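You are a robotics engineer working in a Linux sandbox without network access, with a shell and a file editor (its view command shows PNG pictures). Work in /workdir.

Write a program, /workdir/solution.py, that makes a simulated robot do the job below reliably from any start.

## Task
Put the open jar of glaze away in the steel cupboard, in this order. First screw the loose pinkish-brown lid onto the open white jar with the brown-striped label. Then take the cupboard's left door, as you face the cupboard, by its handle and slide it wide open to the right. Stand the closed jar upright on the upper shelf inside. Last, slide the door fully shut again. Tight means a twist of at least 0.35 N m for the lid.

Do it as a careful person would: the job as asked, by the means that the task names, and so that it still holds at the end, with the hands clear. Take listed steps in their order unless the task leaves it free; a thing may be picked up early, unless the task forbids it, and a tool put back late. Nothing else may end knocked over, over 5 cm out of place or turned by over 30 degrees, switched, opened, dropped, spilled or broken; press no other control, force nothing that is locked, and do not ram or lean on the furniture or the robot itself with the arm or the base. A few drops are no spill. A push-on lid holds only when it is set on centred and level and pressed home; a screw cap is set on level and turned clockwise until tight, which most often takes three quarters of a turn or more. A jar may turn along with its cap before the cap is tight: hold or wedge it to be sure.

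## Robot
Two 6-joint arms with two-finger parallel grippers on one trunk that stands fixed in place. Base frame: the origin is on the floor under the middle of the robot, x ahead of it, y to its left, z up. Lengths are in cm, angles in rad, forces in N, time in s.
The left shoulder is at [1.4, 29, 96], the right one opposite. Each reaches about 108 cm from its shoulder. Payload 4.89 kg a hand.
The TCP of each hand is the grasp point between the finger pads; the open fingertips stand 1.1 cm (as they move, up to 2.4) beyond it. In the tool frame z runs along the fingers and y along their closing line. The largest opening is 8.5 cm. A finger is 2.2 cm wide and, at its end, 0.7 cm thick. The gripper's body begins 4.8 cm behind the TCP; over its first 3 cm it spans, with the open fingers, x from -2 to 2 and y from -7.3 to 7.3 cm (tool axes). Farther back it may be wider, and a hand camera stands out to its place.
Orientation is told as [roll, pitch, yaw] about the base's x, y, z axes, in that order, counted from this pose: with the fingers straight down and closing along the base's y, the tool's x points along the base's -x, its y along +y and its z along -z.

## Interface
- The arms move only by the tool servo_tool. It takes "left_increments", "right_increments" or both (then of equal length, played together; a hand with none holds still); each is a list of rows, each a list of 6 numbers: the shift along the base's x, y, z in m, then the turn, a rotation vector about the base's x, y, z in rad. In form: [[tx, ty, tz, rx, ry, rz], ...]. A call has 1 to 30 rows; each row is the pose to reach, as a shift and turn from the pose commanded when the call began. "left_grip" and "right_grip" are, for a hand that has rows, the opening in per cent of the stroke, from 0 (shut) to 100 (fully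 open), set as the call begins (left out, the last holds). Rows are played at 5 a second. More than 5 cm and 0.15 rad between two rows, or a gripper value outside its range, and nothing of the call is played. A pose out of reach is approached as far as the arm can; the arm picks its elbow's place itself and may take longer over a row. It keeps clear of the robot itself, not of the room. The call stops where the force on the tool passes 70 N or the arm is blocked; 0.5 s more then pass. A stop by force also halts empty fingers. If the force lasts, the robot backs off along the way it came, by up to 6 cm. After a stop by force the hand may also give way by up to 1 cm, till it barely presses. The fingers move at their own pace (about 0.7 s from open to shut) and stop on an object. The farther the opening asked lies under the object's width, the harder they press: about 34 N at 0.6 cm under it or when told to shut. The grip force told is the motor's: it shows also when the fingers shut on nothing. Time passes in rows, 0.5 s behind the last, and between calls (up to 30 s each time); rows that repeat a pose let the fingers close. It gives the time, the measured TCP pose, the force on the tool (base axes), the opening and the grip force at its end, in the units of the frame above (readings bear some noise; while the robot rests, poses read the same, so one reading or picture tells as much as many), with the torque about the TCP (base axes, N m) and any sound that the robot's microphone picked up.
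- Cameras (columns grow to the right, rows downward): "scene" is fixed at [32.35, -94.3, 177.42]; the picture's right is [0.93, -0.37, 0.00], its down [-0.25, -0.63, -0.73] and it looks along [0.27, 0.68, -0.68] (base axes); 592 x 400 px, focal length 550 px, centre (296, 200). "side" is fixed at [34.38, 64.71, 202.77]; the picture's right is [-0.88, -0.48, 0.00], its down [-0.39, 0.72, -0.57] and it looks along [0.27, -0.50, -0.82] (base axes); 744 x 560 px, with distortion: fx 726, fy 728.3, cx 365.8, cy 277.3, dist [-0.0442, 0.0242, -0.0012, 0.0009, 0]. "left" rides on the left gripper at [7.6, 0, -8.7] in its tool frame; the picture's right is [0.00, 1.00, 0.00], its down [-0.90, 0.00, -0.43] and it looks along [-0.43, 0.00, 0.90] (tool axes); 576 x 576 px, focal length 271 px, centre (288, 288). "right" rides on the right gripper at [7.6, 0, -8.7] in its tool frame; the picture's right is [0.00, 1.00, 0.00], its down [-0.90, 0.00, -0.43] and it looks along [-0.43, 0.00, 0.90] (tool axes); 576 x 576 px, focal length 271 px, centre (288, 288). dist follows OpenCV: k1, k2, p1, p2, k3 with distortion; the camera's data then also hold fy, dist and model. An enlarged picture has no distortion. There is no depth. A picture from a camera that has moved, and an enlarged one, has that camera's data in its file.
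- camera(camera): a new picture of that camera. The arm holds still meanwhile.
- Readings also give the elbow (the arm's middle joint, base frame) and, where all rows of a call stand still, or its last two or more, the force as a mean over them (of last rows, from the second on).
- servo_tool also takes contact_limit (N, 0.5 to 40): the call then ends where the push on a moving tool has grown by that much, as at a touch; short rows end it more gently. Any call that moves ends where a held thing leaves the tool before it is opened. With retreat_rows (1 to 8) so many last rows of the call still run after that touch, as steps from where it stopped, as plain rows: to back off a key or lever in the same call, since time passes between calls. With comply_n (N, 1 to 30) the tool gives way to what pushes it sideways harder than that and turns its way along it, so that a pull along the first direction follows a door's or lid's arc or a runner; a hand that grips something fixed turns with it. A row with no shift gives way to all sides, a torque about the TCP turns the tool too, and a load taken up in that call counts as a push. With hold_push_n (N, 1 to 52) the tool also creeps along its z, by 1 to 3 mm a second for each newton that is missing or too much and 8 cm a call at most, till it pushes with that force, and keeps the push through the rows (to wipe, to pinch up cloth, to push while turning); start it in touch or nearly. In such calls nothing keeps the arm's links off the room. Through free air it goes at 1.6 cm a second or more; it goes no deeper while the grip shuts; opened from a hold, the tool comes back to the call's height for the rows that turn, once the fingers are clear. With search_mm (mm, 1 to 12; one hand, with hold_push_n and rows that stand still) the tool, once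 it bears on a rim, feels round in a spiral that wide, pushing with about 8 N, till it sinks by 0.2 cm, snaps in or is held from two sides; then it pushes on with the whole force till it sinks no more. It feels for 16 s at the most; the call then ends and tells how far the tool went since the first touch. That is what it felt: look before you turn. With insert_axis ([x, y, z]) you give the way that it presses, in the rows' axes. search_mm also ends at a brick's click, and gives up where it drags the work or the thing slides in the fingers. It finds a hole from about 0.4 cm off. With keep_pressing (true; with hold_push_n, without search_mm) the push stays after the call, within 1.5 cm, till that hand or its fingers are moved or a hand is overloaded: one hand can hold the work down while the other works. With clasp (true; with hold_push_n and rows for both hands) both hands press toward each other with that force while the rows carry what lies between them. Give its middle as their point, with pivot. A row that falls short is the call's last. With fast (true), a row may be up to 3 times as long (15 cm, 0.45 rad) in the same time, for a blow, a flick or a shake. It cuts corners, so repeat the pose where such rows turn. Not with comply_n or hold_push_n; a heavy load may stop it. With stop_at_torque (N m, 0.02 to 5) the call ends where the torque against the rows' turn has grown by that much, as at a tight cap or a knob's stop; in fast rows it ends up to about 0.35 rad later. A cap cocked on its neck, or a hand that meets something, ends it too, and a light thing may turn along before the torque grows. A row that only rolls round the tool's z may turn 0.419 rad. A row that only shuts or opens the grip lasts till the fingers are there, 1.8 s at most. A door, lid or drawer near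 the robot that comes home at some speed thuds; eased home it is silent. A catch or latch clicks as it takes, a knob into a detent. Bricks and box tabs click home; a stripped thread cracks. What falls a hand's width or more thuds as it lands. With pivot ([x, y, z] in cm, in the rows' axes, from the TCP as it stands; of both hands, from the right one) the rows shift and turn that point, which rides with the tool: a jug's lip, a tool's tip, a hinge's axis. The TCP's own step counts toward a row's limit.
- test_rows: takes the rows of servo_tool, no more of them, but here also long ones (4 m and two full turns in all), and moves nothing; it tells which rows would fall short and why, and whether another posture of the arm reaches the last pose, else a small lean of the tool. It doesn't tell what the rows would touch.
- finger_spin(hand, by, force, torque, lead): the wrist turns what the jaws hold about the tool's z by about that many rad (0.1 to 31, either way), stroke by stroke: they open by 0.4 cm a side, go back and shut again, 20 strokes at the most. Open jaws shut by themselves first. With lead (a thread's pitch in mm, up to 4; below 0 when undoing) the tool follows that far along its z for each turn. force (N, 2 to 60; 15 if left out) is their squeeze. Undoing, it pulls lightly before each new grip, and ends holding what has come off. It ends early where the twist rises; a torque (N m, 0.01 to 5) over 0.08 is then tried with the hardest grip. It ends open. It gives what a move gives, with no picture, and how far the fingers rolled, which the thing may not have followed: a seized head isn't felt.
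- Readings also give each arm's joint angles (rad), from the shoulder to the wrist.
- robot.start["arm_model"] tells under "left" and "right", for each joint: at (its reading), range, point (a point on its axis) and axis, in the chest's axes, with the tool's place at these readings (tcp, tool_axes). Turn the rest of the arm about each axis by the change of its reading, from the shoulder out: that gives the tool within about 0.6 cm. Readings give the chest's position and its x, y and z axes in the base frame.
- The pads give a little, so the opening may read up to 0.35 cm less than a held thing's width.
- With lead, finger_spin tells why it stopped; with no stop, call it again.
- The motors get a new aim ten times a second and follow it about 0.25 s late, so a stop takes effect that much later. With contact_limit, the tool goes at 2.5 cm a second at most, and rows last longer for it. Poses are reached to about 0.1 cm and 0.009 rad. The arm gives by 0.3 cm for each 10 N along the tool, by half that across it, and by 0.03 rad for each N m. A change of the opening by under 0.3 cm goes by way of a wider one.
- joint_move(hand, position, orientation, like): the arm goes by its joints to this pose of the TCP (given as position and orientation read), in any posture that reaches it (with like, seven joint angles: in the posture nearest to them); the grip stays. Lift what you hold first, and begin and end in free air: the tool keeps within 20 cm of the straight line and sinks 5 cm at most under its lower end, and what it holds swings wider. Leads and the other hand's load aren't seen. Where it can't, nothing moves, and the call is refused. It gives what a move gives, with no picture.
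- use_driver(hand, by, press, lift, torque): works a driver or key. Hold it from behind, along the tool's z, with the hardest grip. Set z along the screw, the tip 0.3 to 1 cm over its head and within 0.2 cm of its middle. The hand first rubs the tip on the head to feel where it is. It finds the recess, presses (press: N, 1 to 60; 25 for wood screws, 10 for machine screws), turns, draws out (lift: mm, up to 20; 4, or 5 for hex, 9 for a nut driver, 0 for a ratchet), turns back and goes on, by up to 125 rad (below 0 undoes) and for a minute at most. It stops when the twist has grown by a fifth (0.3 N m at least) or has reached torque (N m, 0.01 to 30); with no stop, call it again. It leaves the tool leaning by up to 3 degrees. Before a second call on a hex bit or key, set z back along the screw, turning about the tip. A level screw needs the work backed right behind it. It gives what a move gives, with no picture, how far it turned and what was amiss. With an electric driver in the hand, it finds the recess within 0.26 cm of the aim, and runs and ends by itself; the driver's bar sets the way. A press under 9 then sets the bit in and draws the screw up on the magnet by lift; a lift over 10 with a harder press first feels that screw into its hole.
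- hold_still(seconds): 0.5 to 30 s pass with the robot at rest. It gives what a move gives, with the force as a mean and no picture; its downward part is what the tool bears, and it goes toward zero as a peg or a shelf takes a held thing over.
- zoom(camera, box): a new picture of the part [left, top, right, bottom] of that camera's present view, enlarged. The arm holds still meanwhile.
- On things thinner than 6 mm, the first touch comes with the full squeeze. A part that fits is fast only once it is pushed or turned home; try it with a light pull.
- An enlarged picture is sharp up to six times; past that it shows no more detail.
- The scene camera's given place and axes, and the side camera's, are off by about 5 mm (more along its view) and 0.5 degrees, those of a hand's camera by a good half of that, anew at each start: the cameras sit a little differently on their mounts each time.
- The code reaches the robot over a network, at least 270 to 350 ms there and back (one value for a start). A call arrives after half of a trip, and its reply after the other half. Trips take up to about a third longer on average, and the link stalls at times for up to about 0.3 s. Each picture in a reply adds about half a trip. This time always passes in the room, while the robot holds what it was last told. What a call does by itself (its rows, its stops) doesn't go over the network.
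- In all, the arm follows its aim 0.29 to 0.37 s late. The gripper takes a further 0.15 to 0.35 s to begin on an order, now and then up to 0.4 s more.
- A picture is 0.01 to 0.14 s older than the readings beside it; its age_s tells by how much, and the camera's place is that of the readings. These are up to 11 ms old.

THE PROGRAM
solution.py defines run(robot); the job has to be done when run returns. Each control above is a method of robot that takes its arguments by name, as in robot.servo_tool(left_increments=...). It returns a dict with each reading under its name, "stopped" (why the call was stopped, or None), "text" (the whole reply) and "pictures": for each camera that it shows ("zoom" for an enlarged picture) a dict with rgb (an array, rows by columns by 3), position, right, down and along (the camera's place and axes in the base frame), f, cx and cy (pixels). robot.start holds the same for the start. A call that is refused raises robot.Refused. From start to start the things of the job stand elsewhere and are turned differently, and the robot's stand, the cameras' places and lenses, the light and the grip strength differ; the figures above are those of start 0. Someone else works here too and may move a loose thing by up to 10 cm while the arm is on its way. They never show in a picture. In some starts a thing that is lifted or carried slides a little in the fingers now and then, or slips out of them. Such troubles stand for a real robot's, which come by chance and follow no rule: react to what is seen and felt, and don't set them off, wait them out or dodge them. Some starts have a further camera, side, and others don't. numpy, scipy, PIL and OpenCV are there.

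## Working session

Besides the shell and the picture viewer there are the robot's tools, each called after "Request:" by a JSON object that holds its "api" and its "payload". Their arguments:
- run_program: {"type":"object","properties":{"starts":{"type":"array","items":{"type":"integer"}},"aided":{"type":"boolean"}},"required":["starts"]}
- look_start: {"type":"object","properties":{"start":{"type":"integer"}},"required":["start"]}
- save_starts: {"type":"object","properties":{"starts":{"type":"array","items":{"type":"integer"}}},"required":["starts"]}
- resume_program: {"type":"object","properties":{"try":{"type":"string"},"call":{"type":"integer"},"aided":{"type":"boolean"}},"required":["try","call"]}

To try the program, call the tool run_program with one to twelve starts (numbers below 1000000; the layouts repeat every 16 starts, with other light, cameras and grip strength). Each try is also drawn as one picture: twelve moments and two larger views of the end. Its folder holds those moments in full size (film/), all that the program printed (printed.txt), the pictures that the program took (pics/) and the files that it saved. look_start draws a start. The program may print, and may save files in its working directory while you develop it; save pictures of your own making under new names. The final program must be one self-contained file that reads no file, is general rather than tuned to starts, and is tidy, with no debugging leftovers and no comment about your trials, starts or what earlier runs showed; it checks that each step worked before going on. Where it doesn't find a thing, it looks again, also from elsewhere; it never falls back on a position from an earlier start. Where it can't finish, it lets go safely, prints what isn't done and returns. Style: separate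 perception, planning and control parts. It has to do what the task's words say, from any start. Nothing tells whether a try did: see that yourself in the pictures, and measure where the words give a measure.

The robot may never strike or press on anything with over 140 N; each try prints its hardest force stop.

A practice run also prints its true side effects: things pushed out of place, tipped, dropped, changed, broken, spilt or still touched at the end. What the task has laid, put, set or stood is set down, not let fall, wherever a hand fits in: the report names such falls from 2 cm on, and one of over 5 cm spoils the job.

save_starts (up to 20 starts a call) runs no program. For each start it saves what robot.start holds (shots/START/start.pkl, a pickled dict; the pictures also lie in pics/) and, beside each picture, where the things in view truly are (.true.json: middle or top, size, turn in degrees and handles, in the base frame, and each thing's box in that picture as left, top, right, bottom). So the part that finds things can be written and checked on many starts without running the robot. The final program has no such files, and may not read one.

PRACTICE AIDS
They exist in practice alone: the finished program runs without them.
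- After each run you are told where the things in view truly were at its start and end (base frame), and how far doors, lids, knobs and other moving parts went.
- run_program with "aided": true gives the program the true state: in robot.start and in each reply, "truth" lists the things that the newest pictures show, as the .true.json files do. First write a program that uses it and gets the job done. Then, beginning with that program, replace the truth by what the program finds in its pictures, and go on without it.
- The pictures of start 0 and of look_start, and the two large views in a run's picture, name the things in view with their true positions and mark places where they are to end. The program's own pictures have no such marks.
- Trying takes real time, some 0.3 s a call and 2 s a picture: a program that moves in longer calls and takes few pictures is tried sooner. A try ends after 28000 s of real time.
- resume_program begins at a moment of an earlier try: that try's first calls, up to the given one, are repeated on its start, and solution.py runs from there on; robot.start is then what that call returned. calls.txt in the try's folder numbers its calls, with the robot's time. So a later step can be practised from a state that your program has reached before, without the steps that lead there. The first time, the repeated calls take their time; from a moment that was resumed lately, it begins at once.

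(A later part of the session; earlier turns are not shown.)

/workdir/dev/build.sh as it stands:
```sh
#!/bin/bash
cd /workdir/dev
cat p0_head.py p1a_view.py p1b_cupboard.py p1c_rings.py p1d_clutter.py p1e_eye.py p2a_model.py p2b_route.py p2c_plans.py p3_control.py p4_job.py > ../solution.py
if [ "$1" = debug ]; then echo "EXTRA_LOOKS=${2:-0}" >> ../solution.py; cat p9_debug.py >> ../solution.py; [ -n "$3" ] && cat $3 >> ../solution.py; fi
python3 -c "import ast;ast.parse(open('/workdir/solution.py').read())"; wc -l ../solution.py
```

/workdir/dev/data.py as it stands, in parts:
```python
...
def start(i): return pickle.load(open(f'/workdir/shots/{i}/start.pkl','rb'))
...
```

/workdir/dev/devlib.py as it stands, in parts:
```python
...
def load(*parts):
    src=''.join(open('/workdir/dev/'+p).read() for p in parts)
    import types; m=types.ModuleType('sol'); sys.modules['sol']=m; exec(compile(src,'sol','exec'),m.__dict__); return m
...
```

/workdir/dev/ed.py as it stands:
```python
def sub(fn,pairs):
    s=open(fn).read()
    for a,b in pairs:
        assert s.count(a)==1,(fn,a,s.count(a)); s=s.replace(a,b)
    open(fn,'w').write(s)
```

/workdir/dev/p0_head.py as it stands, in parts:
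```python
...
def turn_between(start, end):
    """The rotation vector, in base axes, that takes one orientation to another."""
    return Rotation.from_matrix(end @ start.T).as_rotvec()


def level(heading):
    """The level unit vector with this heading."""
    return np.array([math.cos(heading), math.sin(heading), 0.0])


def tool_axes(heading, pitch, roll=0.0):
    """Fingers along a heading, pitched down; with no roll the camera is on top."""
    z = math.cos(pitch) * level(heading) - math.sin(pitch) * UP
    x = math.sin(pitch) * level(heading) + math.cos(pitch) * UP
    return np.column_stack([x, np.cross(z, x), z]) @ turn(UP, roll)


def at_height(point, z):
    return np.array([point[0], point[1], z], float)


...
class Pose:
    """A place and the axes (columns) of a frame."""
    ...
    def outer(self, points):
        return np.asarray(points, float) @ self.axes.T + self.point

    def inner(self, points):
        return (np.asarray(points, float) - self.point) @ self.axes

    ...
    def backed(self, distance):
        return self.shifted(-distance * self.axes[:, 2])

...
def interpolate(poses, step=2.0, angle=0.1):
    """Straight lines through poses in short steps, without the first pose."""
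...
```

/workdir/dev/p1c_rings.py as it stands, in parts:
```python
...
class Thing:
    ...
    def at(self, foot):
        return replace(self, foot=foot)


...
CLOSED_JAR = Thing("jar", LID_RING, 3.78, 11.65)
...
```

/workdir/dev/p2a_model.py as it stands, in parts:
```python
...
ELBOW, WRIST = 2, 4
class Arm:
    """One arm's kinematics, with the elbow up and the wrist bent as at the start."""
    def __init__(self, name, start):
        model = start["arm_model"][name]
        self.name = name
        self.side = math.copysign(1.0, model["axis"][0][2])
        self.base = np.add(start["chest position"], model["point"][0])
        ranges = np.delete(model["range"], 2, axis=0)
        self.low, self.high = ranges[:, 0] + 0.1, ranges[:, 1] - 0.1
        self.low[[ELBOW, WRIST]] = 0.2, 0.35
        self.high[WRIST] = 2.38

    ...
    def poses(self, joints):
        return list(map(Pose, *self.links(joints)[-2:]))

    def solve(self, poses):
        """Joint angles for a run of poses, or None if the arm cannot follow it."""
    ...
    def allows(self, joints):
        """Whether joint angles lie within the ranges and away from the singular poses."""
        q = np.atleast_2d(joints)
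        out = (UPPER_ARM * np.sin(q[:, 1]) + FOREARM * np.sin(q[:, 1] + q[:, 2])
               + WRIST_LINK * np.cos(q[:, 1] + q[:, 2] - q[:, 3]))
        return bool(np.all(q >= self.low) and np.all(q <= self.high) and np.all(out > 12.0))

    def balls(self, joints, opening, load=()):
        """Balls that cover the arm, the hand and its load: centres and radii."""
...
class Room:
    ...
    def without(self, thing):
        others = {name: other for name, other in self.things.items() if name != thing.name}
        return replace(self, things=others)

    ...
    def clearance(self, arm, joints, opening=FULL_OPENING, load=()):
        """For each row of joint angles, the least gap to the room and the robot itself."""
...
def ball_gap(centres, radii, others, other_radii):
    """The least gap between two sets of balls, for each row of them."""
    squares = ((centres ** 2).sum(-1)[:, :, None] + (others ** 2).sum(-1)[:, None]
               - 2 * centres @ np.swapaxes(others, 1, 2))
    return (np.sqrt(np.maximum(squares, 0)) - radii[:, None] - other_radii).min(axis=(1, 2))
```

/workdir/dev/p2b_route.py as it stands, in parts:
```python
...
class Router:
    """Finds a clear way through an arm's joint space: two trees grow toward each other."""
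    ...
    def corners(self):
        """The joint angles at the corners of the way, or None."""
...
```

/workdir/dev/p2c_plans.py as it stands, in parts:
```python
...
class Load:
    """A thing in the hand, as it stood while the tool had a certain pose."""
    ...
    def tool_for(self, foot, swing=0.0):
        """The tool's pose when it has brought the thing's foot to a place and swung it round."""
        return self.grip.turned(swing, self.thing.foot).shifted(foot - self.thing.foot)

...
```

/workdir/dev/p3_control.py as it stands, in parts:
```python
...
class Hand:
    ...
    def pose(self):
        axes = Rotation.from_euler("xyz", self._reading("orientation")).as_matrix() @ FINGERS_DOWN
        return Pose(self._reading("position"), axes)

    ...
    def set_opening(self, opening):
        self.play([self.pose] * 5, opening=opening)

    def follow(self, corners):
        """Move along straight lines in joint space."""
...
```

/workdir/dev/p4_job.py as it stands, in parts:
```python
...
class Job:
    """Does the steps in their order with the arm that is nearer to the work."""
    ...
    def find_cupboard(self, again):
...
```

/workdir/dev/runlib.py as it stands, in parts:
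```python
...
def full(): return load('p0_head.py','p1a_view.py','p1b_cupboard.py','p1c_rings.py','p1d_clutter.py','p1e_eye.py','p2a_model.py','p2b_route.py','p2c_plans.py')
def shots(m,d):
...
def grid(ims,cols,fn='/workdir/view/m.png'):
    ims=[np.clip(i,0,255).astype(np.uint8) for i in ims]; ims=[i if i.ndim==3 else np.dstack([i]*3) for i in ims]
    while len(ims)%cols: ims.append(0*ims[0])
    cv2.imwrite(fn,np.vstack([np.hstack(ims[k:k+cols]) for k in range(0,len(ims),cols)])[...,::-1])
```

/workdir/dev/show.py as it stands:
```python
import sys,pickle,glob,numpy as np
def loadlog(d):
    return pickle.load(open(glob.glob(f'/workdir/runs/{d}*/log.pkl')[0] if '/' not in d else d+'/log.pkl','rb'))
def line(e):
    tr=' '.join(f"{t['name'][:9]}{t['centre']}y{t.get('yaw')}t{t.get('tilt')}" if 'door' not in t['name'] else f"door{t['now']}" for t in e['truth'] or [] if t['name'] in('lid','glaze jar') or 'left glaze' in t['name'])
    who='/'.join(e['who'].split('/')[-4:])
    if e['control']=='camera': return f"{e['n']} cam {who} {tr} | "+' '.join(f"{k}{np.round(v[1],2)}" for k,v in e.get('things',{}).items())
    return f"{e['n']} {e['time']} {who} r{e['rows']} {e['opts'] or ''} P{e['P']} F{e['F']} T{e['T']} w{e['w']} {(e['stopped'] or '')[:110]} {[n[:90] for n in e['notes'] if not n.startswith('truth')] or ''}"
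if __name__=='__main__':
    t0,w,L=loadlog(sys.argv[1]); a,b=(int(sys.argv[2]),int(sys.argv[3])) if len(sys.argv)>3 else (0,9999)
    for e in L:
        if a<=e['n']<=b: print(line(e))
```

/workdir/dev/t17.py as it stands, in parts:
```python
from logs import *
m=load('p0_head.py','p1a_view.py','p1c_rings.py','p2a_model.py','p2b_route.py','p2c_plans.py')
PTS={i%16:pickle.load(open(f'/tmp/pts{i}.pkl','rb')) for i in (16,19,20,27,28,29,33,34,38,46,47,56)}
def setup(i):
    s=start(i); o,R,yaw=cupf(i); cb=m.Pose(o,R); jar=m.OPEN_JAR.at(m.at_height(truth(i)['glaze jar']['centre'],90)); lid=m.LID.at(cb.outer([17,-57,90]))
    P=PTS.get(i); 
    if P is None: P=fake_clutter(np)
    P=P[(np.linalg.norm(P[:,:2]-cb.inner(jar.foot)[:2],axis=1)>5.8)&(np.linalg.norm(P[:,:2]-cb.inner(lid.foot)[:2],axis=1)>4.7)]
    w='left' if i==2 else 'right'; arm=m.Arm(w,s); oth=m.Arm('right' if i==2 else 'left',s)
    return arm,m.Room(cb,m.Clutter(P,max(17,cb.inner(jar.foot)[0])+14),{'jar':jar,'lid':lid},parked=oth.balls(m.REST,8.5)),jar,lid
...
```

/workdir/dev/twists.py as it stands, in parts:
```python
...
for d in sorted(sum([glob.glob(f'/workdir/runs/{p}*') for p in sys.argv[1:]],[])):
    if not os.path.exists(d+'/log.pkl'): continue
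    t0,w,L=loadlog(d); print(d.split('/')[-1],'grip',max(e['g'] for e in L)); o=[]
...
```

View /workdir/view/m.png

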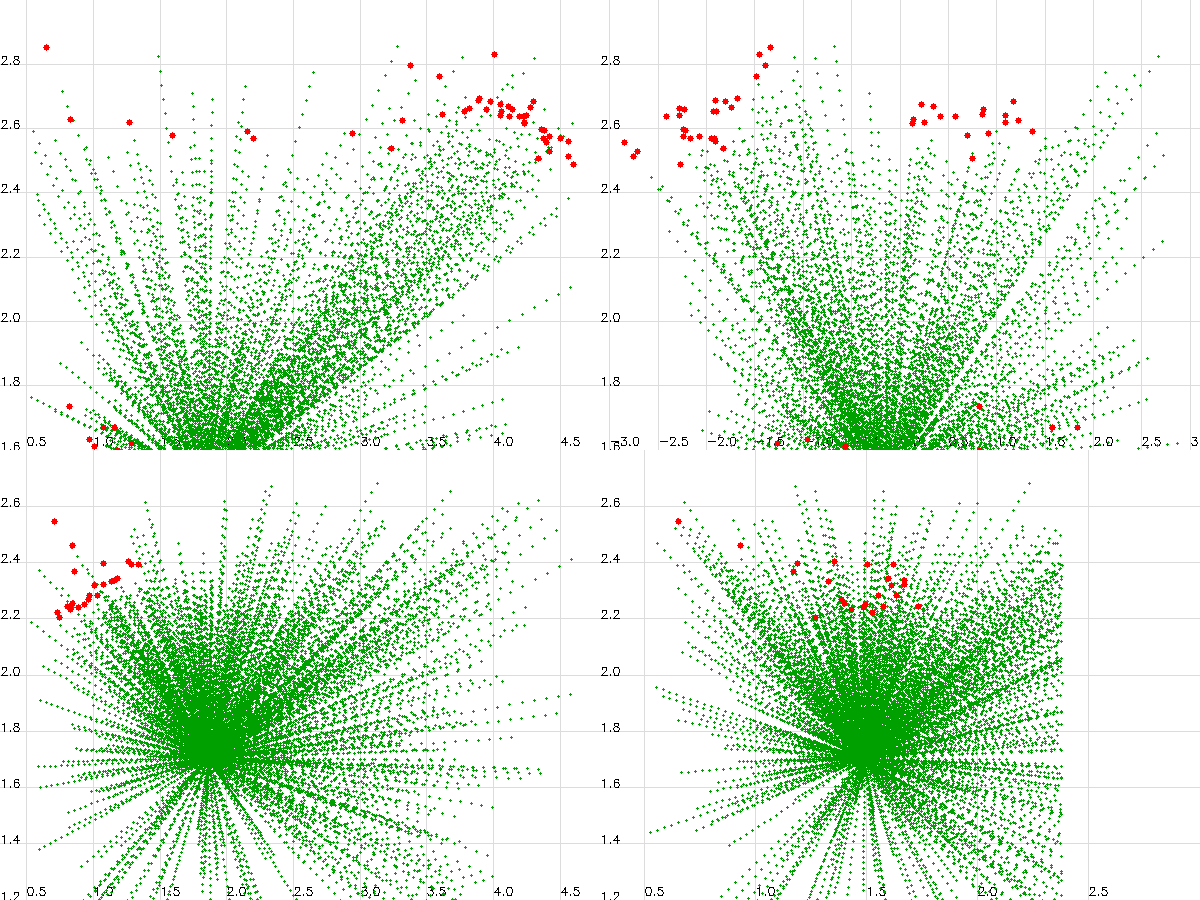

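```bash
cd /workdir/dev && python3 - <<'E'
from ed import sub
sub('p2a_model.py',[("self.high[WRIST] = 2.38","self.high[WRIST] = 2.44"),
("""        \"\"\"Whether joint angles lie within the ranges and away from the singular poses.\"\"\"""","""        \"\"\"Whether joint angles lie within the ranges, and the arm is not folded onto itself.\"\"\""""),
("""        return bool(np.all(q >= self.low) and np.all(q <= self.high) and np.all(out > 12.0))""",
"""        unfolded = (out > 12.0) & (q[:, ELBOW] < 1.87 + 0.33 * q[:, 3])
        return bool(np.all(q >= self.low) and np.all(q <= self.high) and np.all(unfolded))""")])
E
cat > t32.py <<'E'
from t17 import *
import itertools,dataclasses
UP=m.UP
for i in (12,11,14,2):
  arm0,room,jar,lid=setup(i); cb=room.cupboard; room=dataclasses.replace(room.without(jar).without(lid),door=44)
  for name in (['left'] if i==2 else ['right','left']):
    arm=m.Arm(name,start(i)); room=dataclasses.replace(room,parked=m.Arm('left' if name=='right' else 'right',start(i)).balls(m.REST,8.5))
    for pitch in (0.35,0.45):
      print(i,name,pitch)
      for v in (-15,-20,-25,-30,-35,-40):
        row=[]
        for slant in np.arange(-0.9,0.95,0.15):
            h=cb.heading+slant; j=m.CLOSED_JAR.at(jar.foot)
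            grip=m.Pose(j.foot+7*UP-0.4*m.level(h),m.tool_axes(h,pitch)); load=m.Load(j,grip)
            foot=cb.outer((m.SHELF_DEPTH,v,m.SHELF_Z)); outward=-(m.SHELF_DEPTH+7)*m.level(cb.heading+slant/2)/math.cos(slant/2)
            feet=[m.at_height(foot+outward,93),m.at_height(foot+outward,m.SHELF_Z+12),foot+3.5*UP+0.6*outward,foot+3.5*UP,foot]
            P=[load.tool_for(f) for f in feet]; q=arm.solve(P[:1]+m.interpolate(P,2,.15))
            row.append('   .' if q is None else f'{room.clearance(arm,q,8.5,load.balls).min():4.1f}')
        print('  ',v,' '.join(row))
E
python3 t32.py
```

```text
12 right 0.35
   -15    .    .    .    .    .    .    .    .    .    .    .    . -4.7
   -20    .    .    .    .    .    . -0.5    .    .    .    .    . -5.0
   -25    .    .    .    .    .    . -0.6    .    .    .    .    .    .
   -30    .    .    .    .    .    .    .    .    .    .    .    . -4.7
   -35    .    .    .    .    . -1.0    .    .    .    .    .    . -5.4
   -40    .    .    .    .    . -2.2    .    .    .    .    .    .    .
12 right 0.45
   -15    .    .    .    .    .    . -0.3  0.3    .    .    .    . -4.5
   -20    .    .    .    .    .    . -0.5    .    .    .    . -4.4 -4.7
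   -25    .    .    .    .    .    . -0.6    .    .    .    . -5.0 -4.1
   -30    .    .    .    .    . -1.0 -0.7    .    .    .    .    . -4.3
   -35    .    .    .    .    . -1.1    .    .    .    .    . -3.2 -5.5
   -40    .    .    .    .    . -2.0    .    .    .    .    .    .    .
12 left 0.35
   -15 -5.8    .    .    .    .    .    . -1.0    .    .    .    .    .
   -20 -5.0    .    .    .    .    .    .    .    .    .    .    .    .
   -25    .    .    .    .    .    . -0.6    .    .    .    .    .    .
   -30 -2.8    .    .    .    .    . -0.5    .    .    .    .    .    .
   -35 -5.3    .    .    .    .    .    .    .    .    .    .    .    .
   -40    .    .    .    .    .  0.3    .    .    .    .    .    .    .
12 left 0.45
   -15 -6.0 -5.4    .    .    .    .    . -1.1    .    .    .    .    .
   -20 -5.5    .    .    .    .    . -0.7 -1.0    .    .    .    .    .
   -25 -3.2 -0.0    .    .    .    . -0.6    .    .    .    .    .    .
   -30 -2.8 -2.5    .    .    .    . -0.5    .    .    .    .    .    .
   -35 -5.1    .    .    .    .  0.3 -0.3    .    .    .    .    .    .
   -40 -4.2    .    .    .    .  0.4 -0.2    .    .    .    .    .    .
11 right 0.35
   -15    .    .    .    .    .    .    .    .    .    .    .    .    .
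   -20    .    .    .    .    .    .  3.0    .    .    .    .    . -5.9
   -25    .    .    .    .    .    .  3.0    .    .    .    .    . -4.9
   -30    .    .    .    .    .    .    .    .    .    .    . -4.2 -5.2
   -35    .    .    .    .    .  0.4    .    .    .    .    . -3.6 -5.3
   -40    .    .    .    .    . -2.9    .    .    .    .    . -6.1 -7.7
11 right 0.45
   -15    .    .    .    .    .    .  2.6  3.0    .    .    .    . -4.7
   -20    .    .    .    .    .    .  3.0  3.0    .    .    .    . -5.7
   -25    .    .    .    .    .    .  3.0    .    .    .    . -5.1 -4.4
   -30    .    .    .    .    .  3.0  1.1    .    .    .    . -4.1 -4.7
   -35    .    .    .    .    . -0.2 -2.8    .    .    .    . -3.2 -5.5
   -40    .    .    .    .    . -2.8    .    .    .    . -4.4 -5.8 -7.7
11 left 0.35
   -15 -5.8 -5.4    .    .    .    .    .    .    .    .    .    .    .
   -20 -5.0 -2.5    .    .    .    .    .  2.0    .    .    .    .    .
   -25 -3.0  0.4    .    .    .    .    .  3.0    .    .    .    .    .
   -30 -1.7 -1.0    .    .    .    .    .    .    .    .    .    .    .
   -35 -3.9    .    .    .    .    .  3.0    .    .    .    .    .    .
   -40 -4.1    .    .    .    .    .  1.6    .    .    .    .    .    .
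11 left 0.45
   -15 -6.0 -5.4 -3.7    .    .    .    .  2.7  1.6    .    .    .    .
   -20 -5.5 -3.1 -0.0    .    .    .    .  1.9    .    .    .    .    .
   -25 -3.2  0.5    .    .    .    .  2.4  3.0    .    .    .    .    .
   -30 -1.8 -0.9    .    .    .    .  3.0  3.0    .    .    .    .    .
   -35 -4.3 -3.0    .    .    .    .  3.0    .    .    .    .    .    .
   -40 -3.7    .    .    .    .  2.3  1.6    .    .    .    .    .    .
14 right 0.35
   -15    .    .    .    .    .    .  2.6    .    .    .    .    . -4.5
   -20    .    .    .    .    .    .    .    .    .    .    . -4.2 -4.6
   -25    .    .    .    .    .  3.0    .    .    .    .    . -4.0 -3.7
   -30    .    .    .    .    .  3.0    .    .    .    .    . -2.5 -3.9
   -35    .    .    .    .    .    .    .    .    .    .    . -3.6 -5.4
   -40    .    .    .    . -0.5    .    .    .    .    .    . -6.1 -7.7
14 right 0.45
   -15    .    .    .    .    .    .  2.6    .    .    .    . -1.4 -4.0
   -20    .    .    .    .    .  3.0  3.0    .    .    .    . -4.0 -5.0
   -25    .    .    .    .    .  3.0  3.0    .    .    .    . -3.8 -4.0
   -30    .    .    .    .    .  3.0    .    .    .    . -1.4 -2.2 -3.6
   -35    .    .    .    .  3.0  0.6    .    .    .    . -0.6 -3.2 -5.5
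   -40    .    .    .    . -0.7    .    .    .    .    . -4.4 -5.8 -7.7
14 left 0.35
   -15 -5.8 -5.4    .    .    .    .    .  0.4    .    .    .    .    .
   -20 -5.0 -2.5    .    .    .    .    .    .    .    .    .    .    .
   -25 -3.0    .    .    .    .    .  1.6    .    .    .    .    .    .
   -30 -3.4    .    .    .    .    .  3.0    .    .    .    .    .    .
   -35    .    .    .    .    .    .    .    .    .    .    .    .    .
   -40    .    .    .    .    .  2.4    .    .    .    .    .    .    .
14 left 0.45
   -15 -6.0 -5.4    .    .    .    .  1.6  0.5    .    .    .    .    .
   -20 -5.5 -3.1    .    .    .    .  0.1  0.2    .    .    .    .    .
   -25 -3.2 -0.6    .    .    .    .  1.2    .    .    .    .    .    .
   -30 -3.1    .    .    .    .  2.4  3.0    .    .    .    .    .    .
   -35 -5.4    .    .    .    .  3.0  3.0    .    .    .    .    .    .
   -40 -4.3    .    .    .    .  2.3  1.6    .    .    .    .    .    .
2 left 0.35
   -15 -5.8 -5.4 -3.7 -2.1 -1.7 -5.2    .    .    .    .    .    .    .
   -20 -5.0 -2.5  0.1  0.9 -4.4    .    .    .    .    .    .  1.6    .
   -25 -3.0  0.4  3.0 -2.5    .    .    .    .    .    .    .    .    .
   -30  0.9  3.0    .    .    .    .    .    .    .    .  3.0    .    .
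   -35  2.6    .    .    .    .    .    .    .    .    .    .    .    .
   -40  2.6    .    .    .    .    .    .    .    . -2.7    .    .    .
2 left 0.45
   -15 -6.0 -5.4 -3.7 -2.0 -0.5 -4.5    .    .    .    .    .    .  1.9
   -20 -5.5 -3.1 -0.0  2.0 -2.7    .    .    .    .    .    .  0.7    .
   -25 -3.2  0.5  3.0 -1.1    .    .    .    .    .    . -0.2  2.8    .
   -30  1.3  3.0  1.4    .    .    .    .    .    .    .  3.0    .    .
   -35  2.6  3.0 -1.8    .    .    .    .    .    .  1.8 -0.6    .    .
   -40  2.6 -0.3    .    .    .    .    .    .    . -2.6    .    .    .
```

```bash
cd /workdir/dev && cat > x_probe2.py <<'E'
def run(robot):
    global JOB
    JOB=job=Job(robot); job.find_cupboard(False); R=job.hand; L=job.hands[0]; out=[]
    room=job.room
    def go(h,o,pose):
        q=h.arm.solve([pose])
        if q is None: print('no ik'); return False
        rm=replace(room,parked=o.arm.balls(o.joints,8.5))
        w=Router(rm,h.arm,h.joints,q[0],8.5).corners()
        if w is None: print('no way'); return False
        h.follow(w); err=np.linalg.norm(h.pose.point-pose.point); print(h.name,'err',round(err,2)); return err<1
    R.set_opening(7.85); L.set_opening(7.5)
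    for J,configs in ((np.array([68,-17,108.]),[(-0.3,0.3,0),(-0.6,0.3,0),(-0.9,0.3,0),(-1.2,0.3,0),(-0.9,0.45,0),(-0.6,0.45,0),(-0.6,0.45,2.9)]),(np.array([55,10,108.]),[(-0.3,0.3,0),(-0.7,0.3,0)])):
      for hd,pitch,roll in configs:
        top=Pose(J+12.45*UP,tool_axes(hd,math.pi/2))
        hover=Pose(top.point+(0,-10,14),tool_axes(0.0,math.pi/2))
        if not go(R,L,hover): continue
        G=Pose(J+4.5*UP-0.4*level(hd),tool_axes(hd,pitch,roll))
        if not go(L,R,G): continue
        for rel in np.arange(-3.0,3.01,0.3):
            T=Pose(top.point,tool_axes(hd+rel,math.pi/2)); poses=[T.backed(d) for d in np.linspace(11,-3,29)]
            q=R.arm.solve(poses)
            if q is None: continue
            P0=R.pose; q0=R.joints
            mid=R.arm.poses([(q0+q[0])/2])
            rows=[[*(p.point-P0.point)/100,*turn_between(P0.axes,p.axes)] for p in mid+poses]
            try: text=robot.test_rows(right_increments=np.array(rows).tolist())['text']
            except robot.Refused as e: text='refused '+str(e)
            out.append((hd,pitch,roll,rel,L.joints,q,text))
    pickle.dump((dict((k,v) for k,v in robot.start.items() if k!='pictures'),out),open('probe.pkl','wb'))
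E
./build.sh debug 0 x_probe2.py
```

```text
1445 ../solution.py
```

Request:
{"api": "run_program", "payload": {"starts": [5], "aided": true}}

```text
start 5: the program ran to its end; ended at 11 s after 3 calls; force stops 0; side effects: none; picture: runs/019_start5/film.png
truly, at the start (base frame, cm): glaze jar middle [74.0, -16.0, 95.6], turned -13.0 degrees; left glaze cupboard sliding door middle [74.2, -3.4, 52.8], slid to 0.0 (shut 0.0, open 44.0)
truly, at the end (base frame, cm): glaze jar middle [74.0, -16.0, 95.6], turned -13.0 degrees; left glaze cupboard sliding door middle [74.2, -3.4, 52.8], slid to 0.0 (shut 0.0, open 44.0)
truly, parts that move: left glaze cupboard sliding door slides from 0 (shut) to 440 (open) mm: 0 at the start, 0 to 0 on the way, 0 at the end
no ik
no ik
no ik
no ik
no ik
no ik
no ik
no ik
no ik
```

```bash
cd /workdir/dev && sed -i 's/np.array(\[68,-17,108.\])/np.array([72,-17,107.-0])/; s/np.array(\[72,-17,107.-0\])/np.array([62,-15,93.])/; s/np.array(\[55,10,108.\])/np.array([52,10,93.])/; s/top.point+(0,-10,14)/top.point+(0,-10,12)/' x_probe2.py && ./build.sh debug 0 x_probe2.py
```

```text
1445 ../solution.py
```

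Request:
{"api": "run_program", "payload": {"starts": [5], "aided": true}}

```text
start 5: the program ran to its end; ended at 36 s after 27 calls; force stops 0; side effects: none; picture: runs/020_start5/film.png
truly, at the start (base frame, cm): glaze jar middle [74.0, -16.0, 95.6], turned -13.0 degrees; left glaze cupboard sliding door middle [74.2, -3.4, 52.8], slid to 0.0 (shut 0.0, open 44.0)
truly, at the end (base frame, cm): glaze jar middle [74.0, -16.0, 95.6], turned -13.0 degrees; left glaze cupboard sliding door middle [74.2, -3.4, 52.8], slid to 0.0 (shut 0.0, open 44.0); rinsing bowl middle [86.0, 12.0, 93.6], turned 180.0 degrees
truly, parts that move: left glaze cupboard sliding door slides from 0 (shut) to 440 (open) mm: 0 at the start, 0 to 0 on the way, 0 at the end
no ik
no ik
no ik
no ik
no ik
no ik
no ik
right err 0.05
no ik
right err 0.08
left err 0.04
```

```bash
cd /workdir/dev && sed -i 's/tool_axes(0.0,math.pi\/2))/tool_axes(math.pi,math.pi\/2))/; s/((-0.3,0.3,0),(-0.7,0.3,0))/XX/' x_probe2.py && python3 - <<'E'
from t17 import *
s=start(5); L=m.Arm('left',s); R=m.Arm('right',s); UP=m.UP
for J,configs in ((np.array([62,-15,93.]),[(-0.3,0.3,0),(-0.6,0.3,0),(-0.9,0.3,0),(-1.2,0.3,0),(-0.9,0.45,0),(-0.6,0.45,0),(-0.6,0.45,2.9)]),(np.array([52,10,93.]),[(-0.3,0.3,0),(-0.7,0.3,0)])):
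  for hd,p,r in configs:
    top=m.Pose(J+12.45*UP,m.tool_axes(hd+math.pi,math.pi/2)); G=m.Pose(J+4.5*UP-0.4*m.level(hd),m.tool_axes(hd,p,r))
    q=L.solve([G]); q2=R.solve([top]); h=R.solve([m.Pose(top.point+(0,-10,12),m.tool_axes(math.pi,math.pi/2))])
    print(hd,p,r,None if q is None else q.round(2),None if q2 is None else q2.round(2),h is not None, q is not None and q2 is not None and m.ball_gap(*L.balls(q,7.5),*R.balls(q2,7.85)))
E
```

```text
-0.3 0.3 0 None [[0.23 0.29 1.46 1.75 1.57 0.53]] True False
-0.6 0.3 0 None [[0.23 0.29 1.46 1.75 1.57 0.83]] True False
-0.9 0.3 0 None [[0.23 0.29 1.46 1.75 1.57 1.13]] True False
-1.2 0.3 0 [[0.41 0.77 1.72 3.64 0.82 2.85]] [[0.23 0.29 1.46 1.75 1.57 1.43]] True [3.18907142]
-0.9 0.45 0 None [[0.23 0.29 1.46 1.75 1.57 1.13]] True False
-0.6 0.45 0 None [[0.23 0.29 1.46 1.75 1.57 0.83]] True False
-0.6 0.45 2.9 [[0.64 0.69 1.75 3.56 1.6  0.26]] [[0.23 0.29 1.46 1.75 1.57 0.83]] True [3.2284687]
-0.3 0.3 0 None [[0.65 0.47 1.21 1.68 1.57 0.95]] True False
-0.7 0.3 0 [[0.12 0.47 2.49 4.18 1.02 2.95]] [[0.65 0.47 1.21 1.68 1.57 1.35]] True [3.18907142]
```

```bash
cd /workdir/dev && python3 - <<'E'
from ed import sub
sub('x_probe2.py',[("[(-0.3,0.3,0),(-0.6,0.3,0),(-0.9,0.3,0),(-1.2,0.3,0),(-0.9,0.45,0),(-0.6,0.45,0),(-0.6,0.45,2.9)]","[(-1.2,0.3,0),(-1.15,0.45,0),(-0.6,0.45,3.14),(-0.9,0.3,3.14),(-0.3,0.3,3.14),(0.05,0.3,0),(-0.1,0.45,0)]"),
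("[(-0.3,0.3,0),(-0.7,0.3,0)]","[(-0.8,0.3,0)]"),("tool_axes(hd+rel,math.pi/2)","tool_axes(hd+rel+math.pi,math.pi/2)")])
E
./build.sh debug 0 x_probe2.py
```

```text
1445 ../solution.py
```

Request:
{"api": "run_program", "payload": {"starts": [5], "aided": true}}

```text
start 5: the program ran to its end; ended at 130 s after 184 calls; force stops 0; side effects: none; picture: runs/021_start5/film.png
truly, at the start (base frame, cm): glaze jar middle [74.0, -16.0, 95.6], turned -13.0 degrees; left glaze cupboard sliding door middle [74.2, -3.4, 52.8], slid to 0.0 (shut 0.0, open 44.0)
truly, at the end (base frame, cm): glaze jar middle [74.0, -16.0, 95.6], turned -13.0 degrees; left glaze cupboard sliding door middle [74.2, -3.4, 52.8], slid to 0.0 (shut 0.0, open 44.0); rinsing bowl middle [86.0, 12.0, 93.6], turned 180.0 degrees
truly, parts that move: left glaze cupboard sliding door slides from 0 (shut) to 440 (open) mm: 0 at the start, 0 to 0 on the way, 0 at the end
right err 0.1
left err 0.15
right err 0.08
left err 0.08
right err 0.13
left err 0.08
right err 0.11
left err 0.06
right err 0.07
left err 0.08
right err 0.08
left err 0.12
right err 0.08
left err 0.08
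right err 0.13
left err 0.06
```

```bash
cd /workdir/dev && cat > t33.py <<'E'
from runlib import *
import re,itertools
m=full()
st,out=pickle.load(open('/workdir/runs/021_start5/probe.pkl','rb')); R=m.Arm('right',st); L=m.Arm('left',st)
G={'upper':slice(0,11),'fore':slice(11,21),'w1':slice(21,26),'w2':slice(26,30),'w3':slice(30,35),'body':slice(35,36),'cam':slice(36,38),'plug':slice(38,39),'fing':slice(39,None)}
D=np.linspace(11,-3,29); last=None
for hd,pitch,roll,rel,qL,q,t in out:
    if (hd,pitch,roll)!=last: print('\n',hd,pitch,roll); last=(hd,pitch,roll)
    k=re.search(r'\(row (\d+): ([^;]*); short by ([\d.]+) cm and ([\d.]+)',t); n=int(k[1])-2 if k else 28
    c,r=R.balls(q[max(n,0):max(n,0)+1],7.85); cl,rl=L.balls(qL,7.5)
    F={a+'-'+b:m.ball_gap(c[:,G[a]],r[G[a]],cl[:,G[b]],rl[G[b]])[0] for a in G for b in G}; s=sorted(F,key=F.get)[:3]
    print(f'{rel:.1f}:', f'{D[max(n,0)]} {k[2][-9:]} {k[3]}' if k else t[:12], ' '.join(f'{x}{F[x]:.1f}' for x in s), end=' | ' if not k else '\n') if (k or abs(rel%0.9)<0.01 or abs(rel)<0.01) else None
E
python3 t33.py | cut -c1-330 | head -120
```

```text
 -1.2 0.3 0
-0.0: every row is cam-cam0.2 fing-fing2.3 body-cam2.5 | 
 -1.15 0.45 0
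-0.0: every row is cam-cam-0.5 body-cam0.8 fing-fing2.0 | 
 -0.6 0.45 3.14
-0.0: every row is fing-fing2.1 cam-plug2.4 cam-w33.9 | 
 -0.9 0.3 3.14
-0.0: every row is fing-fing2.4 cam-plug3.9 fing-body5.8 | 
 -0.3 0.3 3.14
-0.0: every row is fing-fing2.3 cam-plug3.8 fing-body5.8 | 
 0.05 0.3 0
-0.0: every row is cam-cam0.2 fing-fing2.3 body-cam2.7 | 
 -0.1 0.45 0
-3.0: 11.0 shoulder) 0.4 fing-cam6.8 body-cam12.1 fing-body12.3
-0.0: every row is cam-cam-0.3 body-cam0.8 fing-fing2.1 | 
 -0.8 0.3 0
-2.1: 11.0 shoulder) 0.7 fing-cam6.1 fing-body12.0 fing-w312.2
-0.0: every row is cam-cam0.2 fing-fing2.3 body-cam2.7 | 
```

```bash
cd /workdir/dev && cat > t34.py <<'E'
from t28 import *
G={'upper':slice(0,11),'fore':slice(11,21),'w1':slice(21,26),'w2':slice(26,30),'w3':slice(30,35),'body':slice(35,36),'cam':slice(36,38),'plug':slice(38,39),'fing':slice(39,None)}
def pairs(c,r,cl,rl): return {a+'-'+b:m.ball_gap(c[:,G[a]],r[G[a]],cl[:,G[b]],rl[G[b]]) for a in G for b in G}
Fo=pairs(*arm.balls(np.array(ok),8.5),*parked); low={k:v.min() for k,v in Fo.items()}
st2,out2=pickle.load(open('/workdir/runs/021_start5/probe.pkl','rb')); R=m.Arm('right',st2); L=m.Arm('left',st2)
low2={}
for hd,pitch,roll,rel,qL,q,t in out2:
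    if 'every' in t:
        for k,v in pairs(*R.balls(q,7.85),*L.balls(qL,7.5)).items(): low2[k]=min(low2.get(k,99),v.min())
print('ok1',{k:round(v,1) for k,v in low.items() if v<12}); print('ok2',{k:round(v,1) for k,v in low2.items() if v<14})
for line,t in out:
    k=re.search(r'\(row (\d+): ([^;]*); short by ([\d.]+) cm and ([\d.]+)',t)
    if k and 'other' in k[2] and float(k[4])<0.5 and int(k[1])>1:
        F=pairs(*arm.balls(line[int(k[1])-1],8.5),*parked); s=sorted(F,key=lambda n:F[n][0])[:4]
        print(k[3],' '.join(f'{x}:{F[x][0]:.1f}' for x in s))
E
python3 t34.py | cut -c1-1200 | (head -2; sort -t: -k2 -n | tail -22)
```

```text
ok1 {'w1-upper': np.float64(7.0), 'w2-upper': np.float64(4.5), 'w3-upper': np.float64(3.1), 'body-upper': np.float64(8.5), 'cam-upper': np.float64(7.0), 'plug-upper': np.float64(7.5), 'fing-upper': np.float64(5.2), 'fing-fing': np.float64(8.0)}
ok2 {'w1-w2': np.float64(13.8), 'w1-w3': np.float64(13.8), 'w1-cam': np.float64(11.6), 'w2-w2': np.float64(12.7), 'w2-w3': np.float64(12.9), 'w2-cam': np.float64(11.2), 'w3-w3': np.float64(8.7), 'w3-body': np.float64(8.2), 'w3-cam': np.float64(2.4), 'w3-plug': np.float64(6.2), 'w3-fing': np.float64(10.0), 'body-w3': np.float64(6.9), 'body-body': np.float64(6.0), 'body-cam': np.float64(0.8), 'body-plug': np.float64(4.3), 'body-fing': np.float64(7.4), 'cam-fore': np.float64(12.9), 'cam-w1': np.float64(12.8), 'cam-w2': np.float64(8.4), 'cam-w3': np.float64(3.9), 'cam-body': np.float64(4.7), 'cam-cam': np.float64(-0.5), 'cam-plug': np.float64(2.4), 'cam-fing': np.float64(7.7), 'plug-w2': np.float64(12.2), 'plug-w3': np.float64(6.3), 'plug-body': np.float64(6.2), 'plug-cam': np.float64(0.2), 'plug-plug': np.float64(4.0), 'plug-fing': np.float64(8.5), 'fing-fore': np.float64(11.4), 'fing-w1': np.float64(10.7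), 'fing-w2': np.float64(10.5), 'fing-w3': np.float64(1.4), 'fing-body': np.float64(-0.1), 'fing-cam': np.float64(-3.2), 'fing-plug': np.float64(-0.8), 'fing-fing': np.float64(-0.0)}
3.4 w2-upper:-2.0 w1-upper:-1.3 w3-upper:-0.3 cam-upper:9.4
3.8 w2-upper:-1.1 w1-upper:-0.8 w3-upper:-0.0 plug-upper:10.5
3.8 plug-upper:-0.4 body-upper:0.9 fing-upper:1.9 w3-upper:2.0
er:-0.3 w1-upper:1.0 cam-upper:3.2
2.1 fing-upper:0.9 cam-upper:2.6 body-upper:3.3 w3-upper:4.6
2.0 cam-upper:2.0 w3-upper:6.9 body-upper:7.3 fing-upper:9.2
1.1 w2-upper:2.2 w3-upper:2.5 body-upper:9.2 plug-upper:9.7
0.3 cam-upper:2.3 w3-upper:7.8 body-upper:8.1 fing-upper:10.2
1.2 cam-upper:2.7 w3-upper:8.8 body-upper:8.8 fing-upper:10.9
1.5 fing-upper:3.0 cam-upper:4.1 body-upper:5.5 w3-upper:7.6
1.8 w2-upper:3.4 w1-upper:4.6 w3-upper:11.6 upper-upper:12.1
1.9 w3-upper:4.2 w2-upper:5.9 w1-upper:12.0 upper-upper:13.1
4.7 fing-upper:4.6 body-upper:8.0 w3-upper:8.4 plug-upper:10.7
1.4 w2-upper:4.8 w1-upper:6.3 upper-upper:12.7 w3-upper:13.3
1.4 w2-upper:6.7 w3-upper:6.8 w1-upper:9.0 cam-upper:9.3
0.4 w3-upper:7.8 w2-upper:9.6 upper-upper:11.7 w1-upper:12.1
4.2 fing-upper:12.2 w3-upper:13.7 body-upper:14.1 plug-upper:14.2
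```

```bash
cd /workdir/dev && cat > t35.py <<'E'
from runlib import *
m=full(); ims=[]; S=[]
for d in sorted(glob.glob('/workdir/runs/01[56]_*')):
    if not os.path.exists(d+'/log.pkl'): continue
    for v in shots(m,d):
        ld=v.e.get('load')
        if ld and ld[0]=='lid' and v.lid and v.e['w']>6:
            G=m.Pose(ld[3],ld[4]); exp=G.inner(ld[2]+0.75*m.UP); act=v.tool.inner(v.lid['centre'])
            print(d[-11:],v.n,v.who.split('/')[-1],'lean',round(math.acos(-G.axes[2,2]),2),'off',(act-exp).round(2),'tilt',v.lid['tilt'],'w',v.e['w'])
            if 'look_at' in v.who: ims.append(cv2.putText(v.rgb[130:530,88:488].copy(),f"{d[-7:]} {v.n} t{v.lid['tilt']}",(5,20),0,0.6,(255,255,0),2)); S.append((d,v.n))
grid([cv2.resize(i,(320,320),interpolation=cv2.INTER_AREA) for i in ims[:20]],5)
E
sed -i '1a import os' t35.py; python3 t35.py
```

```text
/015_start0 36 _c lean 0.25 off [ 0.05  0.   -0.01] tilt 0 w 6.38
/015_start0 38 _c lean 0.25 off [ 0.03  0.04 -0.02] tilt 0 w 6.38
/015_start0 40 _c lean 0.25 off [0.06 0.02 0.08] tilt 0 w 6.38
/015_start0 42 look_at lean 0.25 off [-0.01 -0.01  0.05] tilt 0 w 6.38
/015_start0 47 survey lean 0.25 off [ 0.05  0.   -0.04] tilt 45 w 6.33
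/015_start0 49 survey lean 0.25 off [ 0.04 -0.04 -0.08] tilt 45 w 6.33
/015_start0 51 survey lean 0.25 off [ 0.08 -0.04 -0.07] tilt 45 w 6.33
/015_start0 53 survey lean 0.25 off [ 0.05  0.01 -0.02] tilt 45 w 6.33
/015_start0 55 look_at lean 0.25 off [ 0.27  0.01 -0.4 ] tilt 3 w 6.33
/015_start2 17 _c lean 0.0 off [ 0.01  0.05 -0.05] tilt 0 w 6.46
/015_start2 19 _c lean 0.0 off [ 0.02  0.06 -0.03] tilt 0 w 6.46
/015_start2 39 _c lean 0.0 off [ 0.15  0.04 -0.06] tilt 1 w 6.49
/015_start2 41 _c lean 0.0 off [ 0.06  0.   -0.08] tilt 1 w 6.49
/015_start2 43 _c lean 0.0 off [ 0.08  0.01 -0.08] tilt 1 w 6.49
/015_start2 45 look_at lean 0.0 off [ 0.08  0.03 -0.12] tilt 0 w 6.45
/015_start5 18 _c lean 0.25 off [-0.02  0.04 -0.02] tilt 0 w 6.47
/015_start5 20 _c lean 0.25 off [-0.01  0.05 -0.  ] tilt 0 w 6.47
/015_start5 22 _c lean 0.25 off [ 0.02 -0.03  0.03] tilt 0 w 6.47
/015_start5 26 look_at lean 0.25 off [-0.02 -0.03  0.02] tilt 0 w 6.47
/016_start1 18 _c lean 0.25 off [-0.07 -0.02 -0.04] tilt 0 w 6.43
/016_start1 20 _c lean 0.25 off [-0.02  0.02  0.07] tilt 0 w 6.43
/016_start1 22 _c lean 0.25 off [-0.04 -0.04  0.09] tilt 1 w 6.43
/016_start1 24 look_at lean 0.25 off [-0.02 -0.    0.01] tilt 0 w 6.43
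016_start10 18 _c lean 0.25 off [-0.15 -0.02 -0.03] tilt 0 w 6.5
016_start10 20 _c lean 0.25 off [-0.14 -0.04 -0.03] tilt 0 w 6.5
016_start10 22 _c lean 0.25 off [-0.1   0.03 -0.04] tilt 0 w 6.5
016_start10 26 look_at lean 0.25 off [-0.17 -0.01 -0.  ] tilt 1 w 6.5
016_start10 33 survey lean 0.25 off [-0.09  0.01 -0.03] tilt 44 w 6.5
016_start10 35 survey lean 0.25 off [-0.13 -0.05  0.  ] tilt 44 w 6.5
016_start10 37 survey lean 0.25 off [-0.13 -0.01  0.04] tilt 44 w 6.5
016_start10 39 survey lean 0.25 off [-0.13 -0.03  0.01] tilt 44 w 6.5
016_start10 42 look_at lean 0.25 off [-0.11  0.04 -0.02] tilt 1 w 6.5
016_start11 17 _c lean 0.0 off [ 0.04 -0.03  0.14] tilt 0 w 6.47
016_start11 19 _c lean 0.0 off [ 0.07 -0.    0.22] tilt 0 w 6.47
016_start11 21 _c lean 0.0 off [ 0.05 -0.03  0.17] tilt 0 w 6.47
016_start11 23 look_at lean 0.0 off [0.08 0.03 0.16] tilt 0 w 6.47
016_start11 29 survey lean 0.0 off [ 0.07 -0.02  0.13] tilt 30 w 6.42
016_start11 31 survey lean 0.0 off [ 0.03 -0.1   0.23] tilt 30 w 6.42
016_start11 33 survey lean 0.0 off [0.01 0.02 0.17] tilt 30 w 6.42
016_start11 35 survey lean 0.0 off [-0.01  0.03  0.14] tilt 30 w 6.42
016_start11 37 look_at lean 0.0 off [ 0.02 -0.07  0.11] tilt 1 w 6.42
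016_start11 43 survey lean 0.0 off [ 0.03 -0.05  0.18] tilt 29 w 6.42
016_start11 45 survey lean 0.0 off [0.06 0.01 0.12] tilt 30 w 6.42
016_start11 47 survey lean 0.0 off [ 0.01 -0.03  0.19] tilt 30 w 6.42
016_start11 49 survey lean 0.0 off [0.03 0.05 0.15] tilt 29 w 6.42
016_start11 51 look_at lean 0.0 off [-0.02  0.    0.18] tilt 0 w 6.42
016_start12 35 _c lean 0.0 off [0.09 0.04 0.15] tilt 0 w 6.47
016_start12 37 _c lean 0.0 off [0.16 0.01 0.21] tilt 1 w 6.47
016_start12 39 _c lean 0.0 off [ 0.05 -0.04  0.14] tilt 0 w 6.47
016_start12 41 look_at lean 0.0 off [0.1  0.03 0.14] tilt 0 w 6.47
016_start13 18 _c lean 0.25 off [-0.08  0.04 -0.09] tilt 0 w 6.41
016_start13 20 _c lean 0.25 off [-0.07  0.02 -0.1 ] tilt 0 w 6.41
016_start13 22 _c lean 0.25 off [-0.09  0.03 -0.02] tilt 1 w 6.41
016_start13 24 look_at lean 0.25 off [-0.07  0.04 -0.06] tilt 0 w 6.41
016_start14 37 _c lean 0.0 off [-0.01 -0.04 -0.17] tilt 0 w 6.47
016_start14 39 _c lean 0.0 off [-0.1  -0.01 -0.14] tilt 0 w 6.47
016_start14 41 _c lean 0.0 off [-0.07 -0.   -0.12] tilt 0 w 6.47
016_start14 43 look_at lean 0.0 off [-0.09 -0.04 -0.15] tilt 0 w 6.47
016_start15 18 _c lean 0.25 off [ 0.01 -0.01  0.02] tilt 0 w 6.41
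016_start15 20 _c lean 0.25 off [-0.09 -0.01  0.02] tilt 1 w 6.33
016_start15 22 _c lean 0.25 off [-0.01 -0.01  0.05] tilt 0 w 6.33
016_start15 24 look_at lean 0.25 off [-0.03 -0.02  0.11] tilt 0 w 6.33
/016_start3 37 _c lean 0.25 off [-0.23 -0.   -0.18] tilt 0 w 6.48
/016_start3 39 _c lean 0.25 off [-0.23  0.01 -0.15] tilt 0 w 6.48
/016_start3 41 _c lean 0.25 off [-0.22  0.02 -0.11] tilt 1 w 6.48
/016_start3 43 look_at lean 0.25 off [-0.36  0.03 -0.25] tilt 1 w 6.44
/016_start3 50 survey lean 0.25 off [-0.48  0.03 -0.24] tilt 42 w 6.44
/016_start3 52 survey lean 0.25 off [-0.4  -0.04 -0.19] tilt 42 w 6.44
/016_start3 54 survey lean 0.25 off [-0.47  0.06 -0.23] tilt 42 w 6.44
/016_start3 56 survey lean 0.25 off [-0.41  0.02 -0.22] tilt 42 w 6.44
/016_start3 59 look_at lean 0.25 off [-0.42 -0.01 -0.23] tilt 2 w 6.44
/016_start3 66 survey lean 0.25 off [-0.43  0.07 -0.18] tilt 41 w 6.44
/016_start3 68 survey lean 0.25 off [-0.39 -0.04 -0.28] tilt 41 w 6.44
/016_start3 70 survey lean 0.25 off [-0.38 -0.   -0.25] tilt 41 w 6.44
/016_start3 72 survey lean 0.25 off [-0.46 -0.05 -0.24] tilt 41 w 6.44
/016_start3 75 look_at lean 0.25 off [-0.38  0.04 -0.25] tilt 3 w 6.44
/016_start3 83 survey lean 0.25 off [-0.4  -0.01 -0.27] tilt 39 w 6.4
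/016_start3 85 survey lean 0.25 off [-0.34  0.   -0.25] tilt 39 w 6.4
/016_start3 87 survey lean 0.25 off [-0.34  0.   -0.22] tilt 39 w 6.4
/016_start3 89 survey lean 0.25 off [-0.43 -0.04 -0.25] tilt 39 w 6.4
/016_start3 92 look_at lean 0.25 off [-0.42  0.02 -0.27] tilt 4 w 6.4
/016_start3 100 survey lean 0.25 off [-0.1   0.03 -0.16] tilt 36 w 6.37
/016_start3 102 survey lean 0.25 off [-0.14 -0.03 -0.18] tilt 33 w 6.32
/016_start3 104 survey lean 0.25 off [-0.16  0.05 -0.27] tilt 33 w 6.32
/016_start3 106 survey lean 0.25 off [-0.19 -0.02 -0.23] tilt 32 w 6.32
/016_start3 109 look_at lean 0.25 off [-0.12  0.05 -0.35] tilt 15 w 6.32
/016_start4 18 _c lean 0.25 off [-0.1  -0.01 -0.1 ] tilt 0 w 6.45
/016_start4 20 _c lean 0.25 off [-0.14 -0.01 -0.09] tilt 1 w 6.45
/016_start4 22 _c lean 0.25 off [-0.09  0.06  0.03] tilt 0 w 6.45
/016_start4 24 look_at lean 0.25 off [-0.07  0.03 -0.09] tilt 0 w 6.45
/016_start6 18 _c lean 0.25 off [-0.06  0.03 -0.13] tilt 0 w 6.48
/016_start6 20 _c lean 0.25 off [ 0.    0.01 -0.07] tilt 1 w 6.48
/016_start6 22 _c lean 0.25 off [-0.09  0.04 -0.06] tilt 0 w 6.48
/016_start6 26 look_at lean 0.25 off [-0.05 -0.01 -0.14] tilt 1 w 6.48
/016_start8 34 _c lean 0.25 off [ 0.16 -0.02  0.01] tilt 0 w 6.49
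/016_start8 36 _c lean 0.25 off [ 0.21 -0.03  0.08] tilt 1 w 6.49
/016_start8 38 _c lean 0.25 off [ 0.22 -0.06  0.1 ] tilt 0 w 6.49
/016_start8 40 look_at lean 0.25 off [0.22 0.04 0.05] tilt 1 w 6.49
/016_start8 47 survey lean 0.25 off [ 0.06 -0.05  0.03] tilt 45 w 6.45
/016_start8 49 survey lean 0.25 off [-0.    0.01  0.01] tilt 45 w 6.45
/016_start8 51 survey lean 0.25 off [ 0.01 -0.04 -0.01] tilt 45 w 6.45
/016_start8 53 survey lean 0.25 off [0.06 0.   0.  ] tilt 45 w 6.45
/016_start8 56 look_at lean 0.25 off [0.02 0.02 0.01] tilt 1 w 6.45
/016_start9 40 _c lean 0.25 off [-0.04  0.03 -0.22] tilt 0 w 6.39
/016_start9 42 _c lean 0.25 off [-0.13 -0.01 -0.18] tilt 0 w 6.39
/016_start9 44 _c lean 0.25 off [-0.1   0.01 -0.14] tilt 0 w 6.39
/016_start9 46 look_at lean 0.25 off [-0.14  0.03 -0.15] tilt 0 w 6.39
```

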